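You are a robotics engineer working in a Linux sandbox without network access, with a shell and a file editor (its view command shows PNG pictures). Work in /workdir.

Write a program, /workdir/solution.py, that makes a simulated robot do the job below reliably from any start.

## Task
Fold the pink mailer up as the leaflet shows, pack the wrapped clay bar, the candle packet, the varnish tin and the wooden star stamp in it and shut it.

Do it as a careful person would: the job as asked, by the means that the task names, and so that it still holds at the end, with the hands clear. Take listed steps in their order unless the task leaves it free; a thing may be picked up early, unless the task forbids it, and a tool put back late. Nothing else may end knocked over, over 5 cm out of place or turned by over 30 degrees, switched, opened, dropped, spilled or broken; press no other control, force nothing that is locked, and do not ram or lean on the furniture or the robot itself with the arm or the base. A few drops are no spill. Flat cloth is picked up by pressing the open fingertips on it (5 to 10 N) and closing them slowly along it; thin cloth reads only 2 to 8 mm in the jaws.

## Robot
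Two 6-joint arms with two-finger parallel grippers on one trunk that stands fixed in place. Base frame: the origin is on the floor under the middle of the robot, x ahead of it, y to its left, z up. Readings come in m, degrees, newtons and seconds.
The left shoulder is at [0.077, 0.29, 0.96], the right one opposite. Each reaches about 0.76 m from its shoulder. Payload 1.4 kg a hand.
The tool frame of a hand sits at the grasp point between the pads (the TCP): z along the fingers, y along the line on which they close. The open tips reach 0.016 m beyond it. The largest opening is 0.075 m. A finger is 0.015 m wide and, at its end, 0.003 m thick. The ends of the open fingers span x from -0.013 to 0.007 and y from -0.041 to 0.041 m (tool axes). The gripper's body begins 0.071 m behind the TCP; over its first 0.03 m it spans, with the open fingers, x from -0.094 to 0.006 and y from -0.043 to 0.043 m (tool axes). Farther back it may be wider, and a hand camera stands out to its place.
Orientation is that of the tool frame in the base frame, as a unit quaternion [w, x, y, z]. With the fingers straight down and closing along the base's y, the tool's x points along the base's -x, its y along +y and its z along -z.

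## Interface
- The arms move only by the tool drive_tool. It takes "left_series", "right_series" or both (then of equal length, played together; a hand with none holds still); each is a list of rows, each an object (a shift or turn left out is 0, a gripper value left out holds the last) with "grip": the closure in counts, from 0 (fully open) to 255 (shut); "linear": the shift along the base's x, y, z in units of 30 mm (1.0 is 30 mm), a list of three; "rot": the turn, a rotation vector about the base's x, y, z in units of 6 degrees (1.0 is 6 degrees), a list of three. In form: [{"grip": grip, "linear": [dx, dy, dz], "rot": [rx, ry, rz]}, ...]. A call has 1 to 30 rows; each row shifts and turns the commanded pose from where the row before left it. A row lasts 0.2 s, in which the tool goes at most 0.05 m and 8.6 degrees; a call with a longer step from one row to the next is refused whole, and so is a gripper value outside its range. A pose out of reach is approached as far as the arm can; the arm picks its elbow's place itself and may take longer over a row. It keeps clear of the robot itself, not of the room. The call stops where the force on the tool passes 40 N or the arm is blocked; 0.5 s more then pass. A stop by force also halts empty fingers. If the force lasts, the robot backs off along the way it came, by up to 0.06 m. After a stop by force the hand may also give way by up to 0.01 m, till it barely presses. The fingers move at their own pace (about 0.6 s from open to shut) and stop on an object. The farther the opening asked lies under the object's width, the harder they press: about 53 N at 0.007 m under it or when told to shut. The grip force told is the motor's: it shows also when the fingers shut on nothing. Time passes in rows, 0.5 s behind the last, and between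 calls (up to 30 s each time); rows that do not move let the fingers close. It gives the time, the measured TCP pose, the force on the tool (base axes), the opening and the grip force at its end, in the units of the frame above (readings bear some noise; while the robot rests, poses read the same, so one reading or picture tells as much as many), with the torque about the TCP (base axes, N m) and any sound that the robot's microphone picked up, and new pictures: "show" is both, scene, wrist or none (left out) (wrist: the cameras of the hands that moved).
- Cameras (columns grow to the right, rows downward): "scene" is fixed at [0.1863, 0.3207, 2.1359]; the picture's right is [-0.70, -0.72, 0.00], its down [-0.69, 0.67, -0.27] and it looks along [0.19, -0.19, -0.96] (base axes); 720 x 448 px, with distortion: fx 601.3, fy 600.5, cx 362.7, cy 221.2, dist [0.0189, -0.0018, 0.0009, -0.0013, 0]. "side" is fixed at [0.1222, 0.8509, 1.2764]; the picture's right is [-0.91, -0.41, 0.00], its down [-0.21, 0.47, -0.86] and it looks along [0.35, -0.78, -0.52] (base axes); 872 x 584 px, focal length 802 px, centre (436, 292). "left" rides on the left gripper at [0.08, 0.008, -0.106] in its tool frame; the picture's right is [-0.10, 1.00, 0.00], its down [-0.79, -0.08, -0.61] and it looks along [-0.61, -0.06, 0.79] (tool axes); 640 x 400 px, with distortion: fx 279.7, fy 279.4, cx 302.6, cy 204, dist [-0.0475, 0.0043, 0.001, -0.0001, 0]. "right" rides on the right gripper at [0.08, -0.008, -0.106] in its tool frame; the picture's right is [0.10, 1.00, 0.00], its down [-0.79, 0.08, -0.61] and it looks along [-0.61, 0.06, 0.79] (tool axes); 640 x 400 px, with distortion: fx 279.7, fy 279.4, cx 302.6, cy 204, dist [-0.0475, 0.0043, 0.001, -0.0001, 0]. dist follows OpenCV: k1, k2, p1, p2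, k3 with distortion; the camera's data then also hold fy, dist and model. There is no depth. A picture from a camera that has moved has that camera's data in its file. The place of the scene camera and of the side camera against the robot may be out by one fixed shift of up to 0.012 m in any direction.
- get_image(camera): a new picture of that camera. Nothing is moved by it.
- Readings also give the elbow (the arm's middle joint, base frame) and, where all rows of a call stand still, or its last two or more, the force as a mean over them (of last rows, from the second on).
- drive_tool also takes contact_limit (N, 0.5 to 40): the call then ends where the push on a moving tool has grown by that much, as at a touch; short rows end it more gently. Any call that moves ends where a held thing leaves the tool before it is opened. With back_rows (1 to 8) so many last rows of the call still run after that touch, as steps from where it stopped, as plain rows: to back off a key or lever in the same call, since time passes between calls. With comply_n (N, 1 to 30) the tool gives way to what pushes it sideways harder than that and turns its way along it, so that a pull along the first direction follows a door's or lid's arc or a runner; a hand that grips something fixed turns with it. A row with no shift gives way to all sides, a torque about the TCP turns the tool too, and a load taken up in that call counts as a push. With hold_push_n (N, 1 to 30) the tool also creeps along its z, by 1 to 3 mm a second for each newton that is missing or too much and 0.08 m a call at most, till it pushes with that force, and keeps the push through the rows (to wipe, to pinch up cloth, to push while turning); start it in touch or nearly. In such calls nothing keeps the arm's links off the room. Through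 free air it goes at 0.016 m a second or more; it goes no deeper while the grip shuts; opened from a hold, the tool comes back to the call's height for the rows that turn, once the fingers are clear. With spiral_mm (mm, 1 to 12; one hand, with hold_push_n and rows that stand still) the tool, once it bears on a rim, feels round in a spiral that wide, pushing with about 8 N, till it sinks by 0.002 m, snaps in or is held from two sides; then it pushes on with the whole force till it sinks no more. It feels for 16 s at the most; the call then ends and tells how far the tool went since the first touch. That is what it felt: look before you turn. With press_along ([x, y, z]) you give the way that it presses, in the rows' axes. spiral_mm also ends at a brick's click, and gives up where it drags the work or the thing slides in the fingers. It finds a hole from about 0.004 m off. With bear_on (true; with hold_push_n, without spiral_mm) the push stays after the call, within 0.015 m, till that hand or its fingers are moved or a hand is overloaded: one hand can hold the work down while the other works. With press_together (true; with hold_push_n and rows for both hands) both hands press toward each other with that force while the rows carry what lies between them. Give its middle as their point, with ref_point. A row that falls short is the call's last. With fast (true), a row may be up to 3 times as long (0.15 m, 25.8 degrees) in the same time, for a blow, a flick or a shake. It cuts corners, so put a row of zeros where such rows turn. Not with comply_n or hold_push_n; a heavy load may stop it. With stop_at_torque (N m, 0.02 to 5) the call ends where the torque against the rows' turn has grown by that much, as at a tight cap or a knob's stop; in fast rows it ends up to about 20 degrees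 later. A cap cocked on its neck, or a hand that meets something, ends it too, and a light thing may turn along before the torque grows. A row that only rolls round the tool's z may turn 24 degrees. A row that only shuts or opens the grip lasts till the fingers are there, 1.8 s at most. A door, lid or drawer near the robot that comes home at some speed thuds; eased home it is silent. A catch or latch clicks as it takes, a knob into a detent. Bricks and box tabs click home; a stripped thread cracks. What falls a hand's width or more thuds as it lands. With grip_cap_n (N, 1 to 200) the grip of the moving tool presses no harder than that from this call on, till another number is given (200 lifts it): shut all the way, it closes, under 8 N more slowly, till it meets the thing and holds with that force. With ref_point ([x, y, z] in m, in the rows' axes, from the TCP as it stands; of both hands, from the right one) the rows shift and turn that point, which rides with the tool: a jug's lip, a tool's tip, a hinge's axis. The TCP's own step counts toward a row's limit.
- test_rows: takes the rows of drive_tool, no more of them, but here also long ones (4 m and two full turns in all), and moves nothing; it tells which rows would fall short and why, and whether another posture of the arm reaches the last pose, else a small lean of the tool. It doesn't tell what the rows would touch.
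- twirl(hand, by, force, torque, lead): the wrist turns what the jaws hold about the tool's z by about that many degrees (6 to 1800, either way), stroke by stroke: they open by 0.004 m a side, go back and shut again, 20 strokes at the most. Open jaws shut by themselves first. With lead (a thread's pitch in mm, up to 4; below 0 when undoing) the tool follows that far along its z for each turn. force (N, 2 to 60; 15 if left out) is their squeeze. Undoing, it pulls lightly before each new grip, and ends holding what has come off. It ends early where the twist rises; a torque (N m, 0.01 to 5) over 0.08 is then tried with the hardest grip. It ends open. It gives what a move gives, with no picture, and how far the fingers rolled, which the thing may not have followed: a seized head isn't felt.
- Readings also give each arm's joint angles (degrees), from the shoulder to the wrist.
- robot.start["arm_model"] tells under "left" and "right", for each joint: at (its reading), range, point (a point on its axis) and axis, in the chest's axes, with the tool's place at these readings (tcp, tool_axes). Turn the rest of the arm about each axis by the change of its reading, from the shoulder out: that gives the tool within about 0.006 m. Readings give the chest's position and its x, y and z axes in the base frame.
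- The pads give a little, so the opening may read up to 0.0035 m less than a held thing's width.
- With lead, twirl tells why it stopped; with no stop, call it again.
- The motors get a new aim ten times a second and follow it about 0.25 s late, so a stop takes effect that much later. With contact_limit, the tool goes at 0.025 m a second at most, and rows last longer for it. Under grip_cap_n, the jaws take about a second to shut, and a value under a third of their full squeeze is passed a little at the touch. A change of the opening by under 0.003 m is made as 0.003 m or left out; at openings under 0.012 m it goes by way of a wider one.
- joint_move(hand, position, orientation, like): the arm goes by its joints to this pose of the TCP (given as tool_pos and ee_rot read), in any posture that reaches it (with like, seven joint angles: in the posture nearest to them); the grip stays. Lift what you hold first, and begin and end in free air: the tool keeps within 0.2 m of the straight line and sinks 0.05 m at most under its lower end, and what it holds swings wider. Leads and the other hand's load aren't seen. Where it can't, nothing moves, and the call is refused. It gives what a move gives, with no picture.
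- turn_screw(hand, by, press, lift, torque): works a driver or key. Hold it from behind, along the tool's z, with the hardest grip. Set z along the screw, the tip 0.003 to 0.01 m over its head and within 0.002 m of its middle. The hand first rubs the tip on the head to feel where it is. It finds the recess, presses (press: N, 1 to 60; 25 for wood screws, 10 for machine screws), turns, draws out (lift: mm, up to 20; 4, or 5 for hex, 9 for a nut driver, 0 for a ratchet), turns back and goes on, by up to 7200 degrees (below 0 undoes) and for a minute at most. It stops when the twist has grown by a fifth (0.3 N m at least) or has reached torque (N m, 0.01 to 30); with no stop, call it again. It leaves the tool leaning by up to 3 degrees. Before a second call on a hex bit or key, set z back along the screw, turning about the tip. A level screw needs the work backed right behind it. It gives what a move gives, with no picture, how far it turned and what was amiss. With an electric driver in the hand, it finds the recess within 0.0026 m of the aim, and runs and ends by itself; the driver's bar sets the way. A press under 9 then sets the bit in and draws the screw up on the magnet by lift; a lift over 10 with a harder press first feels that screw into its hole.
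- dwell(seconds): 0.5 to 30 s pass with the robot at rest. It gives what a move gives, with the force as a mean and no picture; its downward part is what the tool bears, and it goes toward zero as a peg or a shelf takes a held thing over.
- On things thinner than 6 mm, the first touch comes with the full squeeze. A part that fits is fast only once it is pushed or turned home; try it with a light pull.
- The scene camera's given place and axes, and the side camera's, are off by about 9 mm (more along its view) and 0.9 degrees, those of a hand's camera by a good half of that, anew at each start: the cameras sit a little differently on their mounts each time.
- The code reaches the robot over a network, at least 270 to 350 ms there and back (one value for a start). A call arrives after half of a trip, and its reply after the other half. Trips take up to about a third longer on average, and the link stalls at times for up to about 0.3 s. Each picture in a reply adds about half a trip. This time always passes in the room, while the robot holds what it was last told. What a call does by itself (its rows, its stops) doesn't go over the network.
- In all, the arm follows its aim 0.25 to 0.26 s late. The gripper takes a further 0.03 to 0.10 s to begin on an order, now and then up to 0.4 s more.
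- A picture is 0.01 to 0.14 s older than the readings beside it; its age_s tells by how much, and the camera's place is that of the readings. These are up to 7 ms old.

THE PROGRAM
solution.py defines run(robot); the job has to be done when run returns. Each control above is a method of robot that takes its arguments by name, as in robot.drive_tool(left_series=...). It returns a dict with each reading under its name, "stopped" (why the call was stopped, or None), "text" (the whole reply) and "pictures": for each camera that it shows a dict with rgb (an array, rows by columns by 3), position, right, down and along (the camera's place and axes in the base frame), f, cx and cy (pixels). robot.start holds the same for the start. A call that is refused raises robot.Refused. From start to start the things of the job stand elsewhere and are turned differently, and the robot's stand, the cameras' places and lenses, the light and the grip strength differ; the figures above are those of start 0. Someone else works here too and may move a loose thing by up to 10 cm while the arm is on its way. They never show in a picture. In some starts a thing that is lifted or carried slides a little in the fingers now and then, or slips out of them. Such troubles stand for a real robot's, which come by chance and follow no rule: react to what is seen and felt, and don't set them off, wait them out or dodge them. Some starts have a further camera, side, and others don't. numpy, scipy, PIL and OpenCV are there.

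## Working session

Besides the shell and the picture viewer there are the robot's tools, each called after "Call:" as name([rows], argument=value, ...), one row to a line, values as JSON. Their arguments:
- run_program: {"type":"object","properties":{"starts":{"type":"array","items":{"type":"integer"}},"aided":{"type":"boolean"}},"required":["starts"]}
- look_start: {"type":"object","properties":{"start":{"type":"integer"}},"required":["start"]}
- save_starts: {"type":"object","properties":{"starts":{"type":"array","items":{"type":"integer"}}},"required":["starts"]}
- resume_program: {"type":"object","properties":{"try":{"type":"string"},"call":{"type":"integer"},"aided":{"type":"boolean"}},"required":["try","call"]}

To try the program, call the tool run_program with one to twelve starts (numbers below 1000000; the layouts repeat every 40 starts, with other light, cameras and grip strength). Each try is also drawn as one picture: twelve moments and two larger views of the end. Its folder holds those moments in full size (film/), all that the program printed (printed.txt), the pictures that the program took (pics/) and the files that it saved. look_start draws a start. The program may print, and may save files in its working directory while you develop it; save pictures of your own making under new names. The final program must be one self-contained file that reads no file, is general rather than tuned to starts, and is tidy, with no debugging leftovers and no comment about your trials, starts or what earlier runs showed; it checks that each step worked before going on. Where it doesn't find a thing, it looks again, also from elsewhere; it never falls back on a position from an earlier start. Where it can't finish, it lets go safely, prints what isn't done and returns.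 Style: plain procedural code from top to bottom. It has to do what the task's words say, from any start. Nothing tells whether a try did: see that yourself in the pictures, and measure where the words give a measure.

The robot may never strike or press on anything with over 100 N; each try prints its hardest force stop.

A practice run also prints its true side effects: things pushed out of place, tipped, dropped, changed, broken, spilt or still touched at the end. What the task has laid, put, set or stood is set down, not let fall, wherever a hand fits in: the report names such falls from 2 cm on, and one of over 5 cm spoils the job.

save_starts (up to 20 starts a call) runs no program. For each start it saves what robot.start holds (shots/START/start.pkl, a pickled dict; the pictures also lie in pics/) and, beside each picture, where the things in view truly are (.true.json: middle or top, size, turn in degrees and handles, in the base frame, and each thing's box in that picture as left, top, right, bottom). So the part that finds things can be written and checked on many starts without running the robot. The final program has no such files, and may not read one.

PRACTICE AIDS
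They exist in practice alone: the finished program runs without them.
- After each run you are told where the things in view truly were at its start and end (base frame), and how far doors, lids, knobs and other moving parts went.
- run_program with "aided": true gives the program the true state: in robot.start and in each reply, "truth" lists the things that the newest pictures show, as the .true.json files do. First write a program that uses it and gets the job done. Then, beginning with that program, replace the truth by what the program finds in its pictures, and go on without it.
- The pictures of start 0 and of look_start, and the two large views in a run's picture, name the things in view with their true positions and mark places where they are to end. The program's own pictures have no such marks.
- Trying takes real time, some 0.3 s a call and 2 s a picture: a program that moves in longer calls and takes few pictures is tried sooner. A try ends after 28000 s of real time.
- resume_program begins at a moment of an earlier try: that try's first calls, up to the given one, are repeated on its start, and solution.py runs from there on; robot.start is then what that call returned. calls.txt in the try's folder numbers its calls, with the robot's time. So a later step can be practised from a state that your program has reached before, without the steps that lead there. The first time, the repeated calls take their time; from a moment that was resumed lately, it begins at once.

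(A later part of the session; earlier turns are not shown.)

```bash
cd /workdir; cat src/c_survey.py src/c_things.py src/e_lid.py
```

```text
# ---------------------------------------------------------------- looking about

# For the left hand: heading off the arm's own, pitch, roll, and the camera's distance from what it looks at.
SURVEY = [(95, -22, -12, 300), (55, 8, 10, 240), (15, 28, -20, 210), (-10, 15, 22, 200),
          (-30, 40, 0, 200), (-65, 20, 20, 210), (-100, -15, 12, 260)]
OVERVIEWS = [(-15, 5, 0, 330), (-40, 0, 0, 360), (15, -5, 0, 360)]


def stand_aside(*hands):
    for hand in hands:
        travel(hand, to(np.array([260.0, 470.0 * SIDE[hand], 980.0]), attitude(-10 * SIDE[hand], 15)))


def viewpoint(hand, target, heading, pitch, roll, distance):
    """A waypoint from which the hand's camera sees the target, or None."""
    arm, around = S[hand], surroundings(hand)
    axes = attitude(bearing(target - arm["point"][0]) + heading * SIDE[hand], pitch, roll * SIDE[hand])
    tip = target - distance * axes @ arm["mount"][1][:, 2] - axes @ (arm["mount"][0] - TIP)
    tip[2] = max(tip[2], TABLE + 55)
    tip[0] += max(0, 260 - (tip + axes @ (arm["mount"][0] - TIP))[0])
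    for inward in (0, 40, 80):
        way = to(tip + inward * unit(np.r_[arm["point"][0][:2] - tip[:2], 0]), axes, OPEN, free=True)
        if is_free(hand, way, around, 20):
            return way
    return None


def glance(hand, way):
    """Move a hand and take its camera's picture there."""
    drive(hand, way, rest=2, show="wrist")
    learn_friction(hand)
    return view_of(hand, S["reply"]["pictures"][hand]) if hand in S["reply"]["pictures"] else look(hand)


def overviews(hand, target):
    """Pictures of a place from a hand's camera, one after the other, each from elsewhere."""
    for stance in OVERVIEWS:
        way = viewpoint(hand, target, *stance)
        if way is not None:
            yield glance(hand, way)


def blank_in(view):
    """The flat blank's pose by one picture alone, or None."""
    seen = fit_mailer([view], search_mailer(view, {}, np.array([400.0, 0.0, 0.0]), range(-180, 180, 5)), {}, (30, 20, 12, 8, 5))
    return seen and seen[0]


def find_blank():
    """A first rough idea of where the blank lies and the leaflet stands."""
    for view in chained([look("scene")], *(overviews(hand, np.array([450.0, 0.0, TABLE])) for hand in HANDS)):
        S["box"] = blank_in(view)
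        if S["box"] is not None:
            return find_leaflet(view, S["box"])
    raise Setback("the mailer is not in sight")


def survey():
    """Look at the flat blank from many sides, to learn its pose and the errors of the arms and cameras."""
    sightings, views, scenes, box = [], [], [], S["box"]
    before = blank_in(look("scene"))
    for hand in HANDS:
        own = []
        for stance in SURVEY:
            way = viewpoint(hand, placed(box, [0, 40, 0]), *stance)
            if way is None:
                continue
            own.append(glance(hand, way))
            known = sum(view["name"] == hand for view, _, _ in S["sightings"] + sightings)
            spread = np.array([2, 2, 2, 6, 6, 6]) if known > 1 else np.array([5, 5, 5, 20, 20, 20])
            seen = fit_camera(own[-1], box, (30, 20, 12, 6, 3, 3), spread)
            if seen is None and not known:
                guess = search_mailer(own[-1], {}, box, range(-15, 20, 5))
                seen = fit_camera(own[-1], guess, (30, 20, 12, 6, 3, 3), spread)
                box = guess if seen else box
            if seen:
                sightings.append((own[-1], seen[1], None))
                box = calibrate(sightings, box)
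        pixels = find_fingertips(hand, own) if own else None
        if pixels is not None:
            S["fingertips"][hand] = (own[0], pixels)
        scenes.append(look("scene"))
        stand_aside(hand)
        insist(sum(view["name"] == hand for view, _, _ in S["sightings"] + sightings) > 2, "the " + hand + " camera does not find the blank")
        views += own
    S["box"] = box = calibrate(sightings, box)
    scene = look("scene")
    after = blank_in(scene)
    insist(before is None or after is None or np.linalg.norm(after[:2] - before[:2]) < 4, "the blank has been moved")
    S["sightings"] += [(view, met, box) for view, met, _ in sightings]
    for view in views:
        view["pose"] = camera_pose(S[view["name"]], view["q"])
    if after is not None:
        scene["pose"] = (scene["pose"][0] + np.r_[box[:2] - after[:2], 0], scene["pose"][1])
    seen = fit_camera(scene, box, (20, 12, 6, 3, 3), np.array([1.0, 1.0, 1.0, 15, 15, 15]))
    insist(seen, "the scene camera does not find the blank")
    S["scene"] = seen[0]
    note('survey', sightings)
    return [dict(view, pose=S["scene"]) for view in [scene] + scenes] + views


def inspect(hand, *doubtful):
    """Find the mailer's pose and folds anew, with a free hand's camera and the scene camera.

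    The doubtful creases may stand at any angle; the others are near where they were."""
    for view in overviews(hand, placed(S["box"], [0, 30, 40])):
        views = [look("scene"), view]
        box = search_mailer(views[0], S["folds"], S["box"], range(-30, 35, 5))
        if disagreement(views, S["box"], S["folds"]) < disagreement(views, box, S["folds"]) + 1000:
            box = S["box"]
        seen = fit_mailer(views, box, S["folds"], (20, 12))
        folds = try_creases(views, (seen or [box])[0], S["folds"], doubtful)
        seen = fit_mailer(views, (seen or [box])[0], folds)
        seen = note('inspect', views, doubtful, seen)
        if seen:
            S["box"], S["folds"] = seen
            return views
    raise Setback("the mailer is not as it was left")


# ---------------------------------------------------------------- carrying the things

CARRY = 34.0        # just high enough to pass over the others
# Where each thing lies in the mailer, clear of the lid's wings, and the hand's pitch that fits between the walls there.
PACKED = {"clay bar": (-27, 24, 23), "candle packet": (-27, -25, 17), "varnish tin": (39, 24, 23), "star stamp": (39, -25, 17)}


def in_mailer(points):
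    return (np.asarray(points)[..., :2] - S["box"][:2]) @ about_z(S["box"][2])[:2, :2]


def floor_under(item):
    return CARD * (np.abs(in_mailer(item)) < [90, 56]).all()


def is_packed(name):
    return (np.abs(in_mailer(placed(S["items"][name], flat(item_outline(name)))) - [0, 4]) < [69, 55]).all()


def look_for(name, views=None):
    """Find a thing in the pictures at hand, or else with the hands' cameras, wherever it has got to."""
    near = S["items"].get(name, S["box"])
    targets = [placed(near, [0, 0, 0])] + [np.array([x, y, TABLE]) for x in (380, 600) for y in (330, -330)]
    searches = [overviews("left" if target[1] > 0 else "right", target) for target in targets]
    for view in chained(views or [look("scene")], *searches):
        item = find_item(view, name, near, 560)
        if item is not None:
            S["items"][name] = item
            return
    raise Setback("the " + name + " is not in sight")


def span_of(name, item, heading):
    """How wide a thing is between the pads of a hand with this heading."""
    outline = item_outline(name) @ about_z(item[2] - heading)[:2, :2].T
    rim = np.linspace(outline, np.roll(outline, 1, 0), 40).reshape(-1, 2)
    return np.ptp(rim[np.abs(rim[:, 0]) < 8, 1])


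def around_item(name, item, heading, pitch, lift=0.0, back=0.0):
    """A waypoint with the open jaws on either side of a thing, or so far above and back from there."""
    axes, slant = attitude(heading, pitch), np.sin(np.radians(pitch))
    tip = placed([*item[:2], heading], [5 * slant, 0, floor_under(item) + 7 + 4 * abs(slant) + lift])
    return to(tip - back * axes[:, 2], axes, min(span_of(name, item, heading) + (14 if floor_under(item) else 28), OPEN), free=back > 0)


def grips(name, item, for_packing):
    """The ways to take a thing, best first, each as hand, heading and pitch."""
    oblong, options = ITEMS[name][0] > ITEMS[name][1], []
    turns = range(0, 360, 15) if name == "varnish tin" else (90, 270) if for_packing and oblong else range(0, 360, 90)
    skews, pitches = ([0], [PACKED[name][2]]) if for_packing else ([0, -20, 20, -40, 40], [20, 5, 35, -12, 44, 52, -28])
    for hand, quarter, skew, pitch in product(HANDS, turns, skews, pitches):
        heading, way = item[2] + quarter + skew, item[:2] - S[hand]["point"][0][:2]
        off = abs(wrap(heading - bearing(way)))
        if off < 112 and np.linalg.norm(way) < 720 and (span := span_of(name, item, heading)) < 64:
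            options.append((off / 60 + abs(pitch - 20) / 25 + abs(skew) / 10 + (span > 50)
                            + abs(item[1] - 300 * SIDE[hand]) / 100, hand, heading, pitch))
    around = {hand: surroundings(hand, name) for hand in HANDS}
    for _, hand, heading, pitch in sorted(options):
        if all(is_free(hand, around_item(name, item, heading, pitch, *off), around[hand], -4 if floor_under(item) else 3)
               for off in ((0, 0), (CARRY, 0), (35, 45))):
            yield hand, heading, pitch


def pick_up(name, plan):
    """Look closely at a thing and grip it as the plan says; gives the hand and what the plan gave."""
    for _ in range(4):
        hand, heading, pitch, goal = plan(name)
        expected = S["items"][name]
        item = find_item(glance(hand, around_item(name, expected, heading, pitch, 35, 45)), name, expected, 130, floor_under(expected))
        item = note('item', name, hand, item)
        if item is None:
            stand_aside(hand)
            look_for(name)
            continue
        S["items"][name] = item
        alike = {"varnish tin": 1e-6, "star stamp": 90}.get(name, 180)
        twist = (item[2] - expected[2] + alike / 2) % alike - alike / 2
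        if np.linalg.norm(item[:2] - expected[:2]) < 20 and abs(twist) < 15:
            break
    else:
        raise Setback("the " + name + " is not where it was seen")
    way, span = around_item(name, item, heading + twist, pitch), span_of(name, item, heading + twist)
    drive(hand, to(way["tip"] + 22 * UP, way["axes"], way["width"]), step=12, rest=1)
    drive(hand, to(way["tip"] - 0.7 * astray(hand) * [1, 1, 0]), step=6, rest=2)
    rep('down', hand)
    insist(astray(hand)[2] < 7, "a finger has landed on the " + name)
    drive(hand, to(width=min(span + 8, OPEN)), rest=1)
    drive(hand, to(width=0), rest=7, grip_cap_n=15)
    rep('grip', hand)
    insist(opening(hand) > ITEMS[name][1] - 6, "the jaws have missed the " + name)
    from_item = (tip_now(hand)[0] - placed(item, [0, 0, floor_under(item)])) @ about_z(heading + twist)
    S["load"] = (name, from_item * [1, 0, 1], pitch, wrap(item[2] - heading - twist), opening(hand))
    return hand, goal


def bearing_load(goal, lift, **manner):
    """A waypoint with the gripped thing so far above a place, given with the hand's heading."""
    _, from_item, pitch, _, _ = S["load"]
    return to(placed(goal, from_item + lift * UP), attitude(goal[2], pitch), **manner)


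def carry(hand, way):
    name, _, _, _, width = S["load"]
    drive(hand, [to(tip_meant(hand)[0] + CARRY * UP, step=12)] + way, step=22, rest=1)
    rep('carried', hand)
    insist(opening(hand) > width - 12, "the " + name + " has slipped out of the jaws")


def set_down(hand, goal):
    name, _, _, twist, width = S["load"]
    aim = goal - np.r_[0.7 * astray(hand)[:2], 0]
    drive(hand, [bearing_load(aim, floor_under(goal) + 6, step=6), bearing_load(aim, floor_under(goal) - 1, push=-2 * UP, step=3)], rest=2)
    rep('set', hand)
    drive(hand, to(), rest=1)
    drive(hand, to(width=min(width + 11, OPEN)), rest=3, grip_cap_n=200)
    S["load"] = None
    drive(hand, to(tip_meant(hand)[0] + 85 * UP), step=12)
    S["items"][name] = goal + [0, 0, twist]


def plan_parking(name):
    """A grip on a thing, and a bare place out of the way to which it can be carried and taken again from."""
    item = S["items"][name]
    spots = places((S["bare"] > 62) & (S["out of the way"] > 48))
    spots = spots[(spots % 20 == [10, 0]).all(1)]
    for neighbour in set(S["items"]) - {name}:
        spots = spots[np.linalg.norm(spots - S["items"][neighbour][:2], axis=1) > 100]
    for hand, heading, pitch in islice(grips(name, item, False), 12):
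        shoulder, around = S[hand]["point"][0][:2], surroundings(hand, name)
        best = np.array([np.clip(340 + 3 * pitch, S["edge"] + 60, 480), 380 * SIDE[hand]])
        for spot in sorted(spots, key=lambda p: np.linalg.norm(p - best) + 0.3 * np.linalg.norm(p - item[:2]))[:120:3]:
            for swing in wrap(bearing(spot - shoulder) - heading) + np.array([45, -45, 0]):
                change = np.r_[spot - item[:2], swing]
                stages = (around_item(name, item + k * change, heading + k * swing, pitch, lift)
                          for k, lift in [(1, 0), (1, 85)] + [(k, CARRY) for k in np.arange(0.1, 1, 0.1)])
                if abs(swing) < 170 and all(is_free(hand, way, around, 3) for way in stages) and any(grips(name, item + change, True)):
                    return hand, heading, pitch, np.r_[spot, heading + swing]
    raise Setback("there is no way to move the " + name)


def park(name):
    hand, goal = pick_up(name, plan_parking)
    carry(hand, [bearing_load(goal, CARRY), bearing_load(goal, 16, step=8)])
    set_down(hand, goal)
    item = find_item(look(hand), name, goal, 60)
    insist(item is not None, "the " + name + " is not where it was put")
    S["items"][name] = note('item', name, hand, item)


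def plan_packing(name):
    grip = next(grips(name, S["items"][name], True), None)
    insist(grip, "the " + name + " cannot be gripped as it lies")
    return *grip, np.r_[placed(S["box"], [*PACKED[name][:2], 0])[:2], S["box"][2] + 90]


def put_in(name):
    """Carry a thing low to the side of the box, over its wall and to its place; see that the box is still there."""
    hand, goal = pick_up(name, plan_packing)
    gate = [np.r_[placed(S["box"], [-SIDE[hand] * x, -10, 0])[:2], goal[2]] for x in (215, 145)]
    way = [] if floor_under(S["items"][name]) else [bearing_load(gate[0], CARRY + 4), bearing_load(gate[1], 80), bearing_load(goal, 80)]
    carry(hand, way + [bearing_load(goal, 30, step=10)])
    set_down(hand, goal)


# ---------------------------------------------------------------- the lid

UPRIGHT = 5.0       # the lid's lean while its wings are folded


def lid_lean():
    return fold("back") + fold("lid") - 90


def on_lid(lid, x, way, ahead=0.0):
    """A point so far along the lid from its hinge, and so far ahead of its inner face."""
    radial, onward = ray(along(0, 1, 0), 90 + lid)
    return at(x, 57.5, 60.5) + way * radial + ahead * onward


def by_tuck(lid, tuck, torque=0.0, own=0.0, press=0.0, width=0.0, x=-40.0, reach=20.0, **manner):
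    """A waypoint for the jaws on the tuck flap; torque and own are what the lid's crease and its own take."""
    back = along(0, 1, 0)
    radial, onward = ray(back, 90 + lid)
    rod, force = reach * ray(back, 90 + lid + tuck)[0], (torque - own) / 109.5 * onward - press * radial
    return to(on_lid(lid, x, 109.5) + rod, leaning(back, -lid - tuck, 55, along(1, 0, 0)), width,
              np.r_[force, np.cross(force, rod) + own * np.cross(back, UP)], **manner)


def bend_tuck(hand):
    """Pinch the tuck flap on the lid that leans back, bend it well past square and raise the lid with it."""
    lid, tuck = lid_lean(), fold("tuck")
    if tuck < 35:
        drive(hand, [to(on_lid(lid, -190, 150), by_tuck(lid, 52)["axes"], OPEN, free=True),
                     to(on_lid(lid, -110, 135)), to(on_lid(lid, -40, 130))], step=15)
    else:
        drive(hand, [by_tuck(lid, tuck, width=40, x=-190, reach=32, free=True), by_tuck(lid, tuck, width=40, reach=32)], step=15)
    pinch(hand, "tuck flap", by_tuck(lid - 2, 54, -100, 150) if tuck < 35 else to(width=0))
    if tuck < 60:
        drive(hand, [by_tuck(-40, 90, -110, 210, 6), by_tuck(-42, 123, -140, 290, 6)], step=12, swing=5, rest=1)
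        rep('tuck', hand, other(hand), pic='scene')
        drive(hand, by_tuck(-18, 82, 50, 50, 5, reach=28), step=12, swing=5)
    drive(hand, by_tuck(UPRIGHT, 68, 170, 0, 5, reach=34), step=12, swing=5, rest=1)
    rep('lid', hand, other(hand), pic='scene')
    S["folds"].update(lid=90 + UPRIGHT - fold("back"), tuck=68.0)


def leave_tuck(hand):
    tip = tip_now(hand)[0]
    drive(hand, to(), rest=1)
    drive(hand, to(width=30), rest=2)
    drive(hand, [to(tip + along(-70, 0, 0)), to(tip + along(-150, 15, 15), by_tuck(UPRIGHT, 20)["axes"])])


def by_wing(beyond, ahead, width=70.0, push=(0, 0), **manner):
    """A waypoint for the leading finger's pad, so far beyond the wing's crease and so far ahead of the lid."""
    out, back, lid = along(-1, 0, 0), along(0, 1, 0), lid_lean()
    return to(on_lid(lid, -82 - beyond, 55, ahead - width / 2), leaning(back, -lid, 64, -out), width,
              push[0] * out + push[1] * ray(back, 90 + lid)[1], **manner)


def fold_wing(hand):
    """Push the left wing round with one finger and squeeze it against the lid, which the hand then holds."""
    drive(hand, [by_wing(100, -22, 20, free=True), by_wing(35, -22, 20)])
    more = np.zeros(3)
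    for angle, width in ((8, 32), (30, 50), (52, 64), (75, 70), (98, 68), (118, 58), (135, 36)):
        c, s = np.cos(np.radians(angle)), np.sin(np.radians(angle))
        more = strive(hand, by_wing(35 * c + 2 * s, 35 * s - 3 * c - 1, width, crease_torque(angle, 90) / 35 * np.array([-s, c])), more)
        rep('wing', hand)
    drive(hand, by_wing(-21, 3, 0), rest=3)
    rep('crimp', hand, other(hand), pic='scene')
    insist(3 < opening(hand) < 10, "the " + hand + " wing has slipped off the finger")
    drive(hand, to(push=np.r_[-6 * UP, 150 * np.cross(along(0, 1, 0), UP)]), rest=1)
    S["folds"][hand + " wing"] = 100.0


def leave_wing(hand):
    drive(hand, to())
    drive(hand, [by_wing(-21, 20, 36), by_wing(-6, 36, 56), by_wing(25, 36, 56), by_wing(100, 30, 56)], step=12)


def fold_lid_flaps():
    """The tuck flap comes first, as the folded wings would stop it; one hand always holds the lid for the other."""
    hand, helper = work_with("right")
    hold_at_station(helper, 89)
    inspect(hand)
    bend_tuck(hand)
    follow_hold()
    release(15)
    inspect(helper, "lid")
    work_with(helper)
    fold_wing(helper)
    work_with(hand)
    leave_tuck(hand)
    square_to(helper, along(0, 1, 0), on_lid(lid_lean(), 0, 55, 1.5))
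    take_hold(helper)
    rep('left tuck', hand, helper, pic='scene')
    fold_wing(hand)
    leave_wing(hand)
    work_with(helper)
    follow_hold()
    shift_box(S["station"] + [-5, 0, 17], helper)
    rep('shifted', hand, helper, pic='scene')
    leave_wing(helper)
    S["folds"]["lid"] = -4.0
    stand_aside(helper)
    inspect(hand, "lid", "tuck", "left wing", "right wing")
    insist(fold("tuck") > 50 and min(fold("left wing"), fold("right wing")) > 75, "the lid's flaps have not stayed folded")


def prop(hand):
    """Stand one fingertip on the table behind the box, with the other against its back wall."""
    axes = leaning(along(0, 1, 0), 21, 45, along(1, 0, 0))
    part, foot = CORNER + [0, np.sign(axes[:, 1] @ along(0, 1, 0)) * 35, 0], at(0, 124, 0)
    drive(hand, [touch(foot + along(-130, 10, 70), axes, part=part, width=66, free=True),
                 touch(foot + along(0, 20, 10), axes, part=part, width=66), touch(foot + 6 * UP, axes, part=part, width=66, step=5),
                 touch(foot, axes, -UP, part, 66, step=2.5), touch(foot, axes, -15 * UP, part, 66)], rest=1)
    rep('prop', hand, pic='scene')


def over_corner(lid, tuck, lean, spare=0.0, load=(0, 0)):
    """A waypoint with one fingertip on the tuck flap and the other on the lid, or so far off it."""
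    back = along(0, 1, 0)
    onward, (flap, inward) = ray(back, 90 + lid)[1], ray(back, 90 + lid + tuck)
    corner = on_lid(lid, 0, 109.5)
    axes = leaning(back, lean, 36, along(1, 0, 0))
    across = axes[:, 1] * np.sign(axes[:, 1] @ back)
    front = corner + 31 * flap - 2 * inward
    width = min(OPEN, (front - corner + 2 * onward) @ onward / -(across @ onward) + spare)
    return touch(front + across * width / 2, axes, load[0] * onward + load[1] * inward, width=width)


def guide_tuck_in(hand):
    """Bring the lid down with the tuck flap held back, till its end is inside the front wall; then press on the lid alone."""
    lid = min(lid_lean() + 4, 40)
    start, more = over_corner(lid, fold("tuck"), np.interp(lid, [0, 34], [-8, -2]), 14), np.zeros(3)
    drive(hand, [to(start["tip"] + 45 * UP, start["axes"], start["width"], free=True), dict(start, step=8)])
    for stage in ((20, 80, -4, 12, (0, 1.5)), (34, 90, -2, 8, (0, 3)), (42, 102, -7, 2, (0.5, 4)), (48, 112, -12, 0, (1.5, 5)),
                  (55, 113, -18, 0, (2.5, 5.5)), (62, 113, -25, 0, (3.5, 5.5)), (68, 113, -30, 0, (4, 5.5)), *[(71, 113, -33, 0, (4, 5.5))] * 3):
        if stage[0] > lid:
            more = strive(hand, over_corner(*stage), more) * (stage[0] > 30)
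            rep(f'close {stage[:2]} {more}', hand, pic='scene')
        if stage[0] > 70 and astray(hand)[2] < 3:
            break
    tip, axes = tip_now(hand)
    rear = np.sign(axes[:, 1] @ along(0, 1, 0)) * np.array([0, 0.5, 0])
    spot, width = tip + axes @ (CORNER + opening(hand) * rear), opening(hand)
    way = np.linalg.norm((spot - on_lid(0, 0, 0)) @ np.c_[along(0, 1, 0), UP])

    def pressing(lid, lean, wider, force):
        return touch(spot + on_lid(lid, 0, way) - on_lid(71, 0, way), leaning(along(0, 1, 0), lean, 36, along(1, 0, 0)),
                     -force * UP, CORNER + (width + wider) * rear, width + wider)
    for stage in ((71, -33, 0, 5.5), (71, -27, 4, 5.5), (72, -20, 9, 5.5), (75, -12, 14, 6), (82, -4, 20, 8), (90, 0, 24, 12)):
        drive(hand, pressing(*stage), step=4, swing=4, rest=1)
        rep(f'press {stage}', hand, pic='scene')
    let_go(hand)
    rep('pressed', hand, pic='scene')


def press_lid(hand):
    axes = leaning(along(0, 1, 0), 0, 25, along(1, 0, 0))
    drive(hand, [touch(on_lid(90, 0, 96, -60), axes), touch(on_lid(90, 0, 96, -22), axes),
                 touch(on_lid(90, 0, 96, -2), axes, -4 * UP, step=3), touch(on_lid(90, 0, 96, 0), axes, -14 * UP)], rest=2)
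    rep('home', hand, pic='scene')
    let_go(hand)


def shut_lid():
    if fold("lid") < 60:
        work_with("left")
        prop("left")
        work_with("right")
        guide_tuck_in("right")
        press_lid("right")
        let_go("left")
    else:
        work_with("right")
        drive("right", touch(on_lid(90, 0, 96, -80), leaning(along(0, 1, 0), 0, 25, along(1, 0, 0)), free=True))
        press_lid("right")
    S["folds"].update({"lid": 90.0, "tuck": 92.0})
    stand_aside("left")
    inspect("right", "lid")
    insist(lid_lean() > 82, "the lid has not stayed shut")
```

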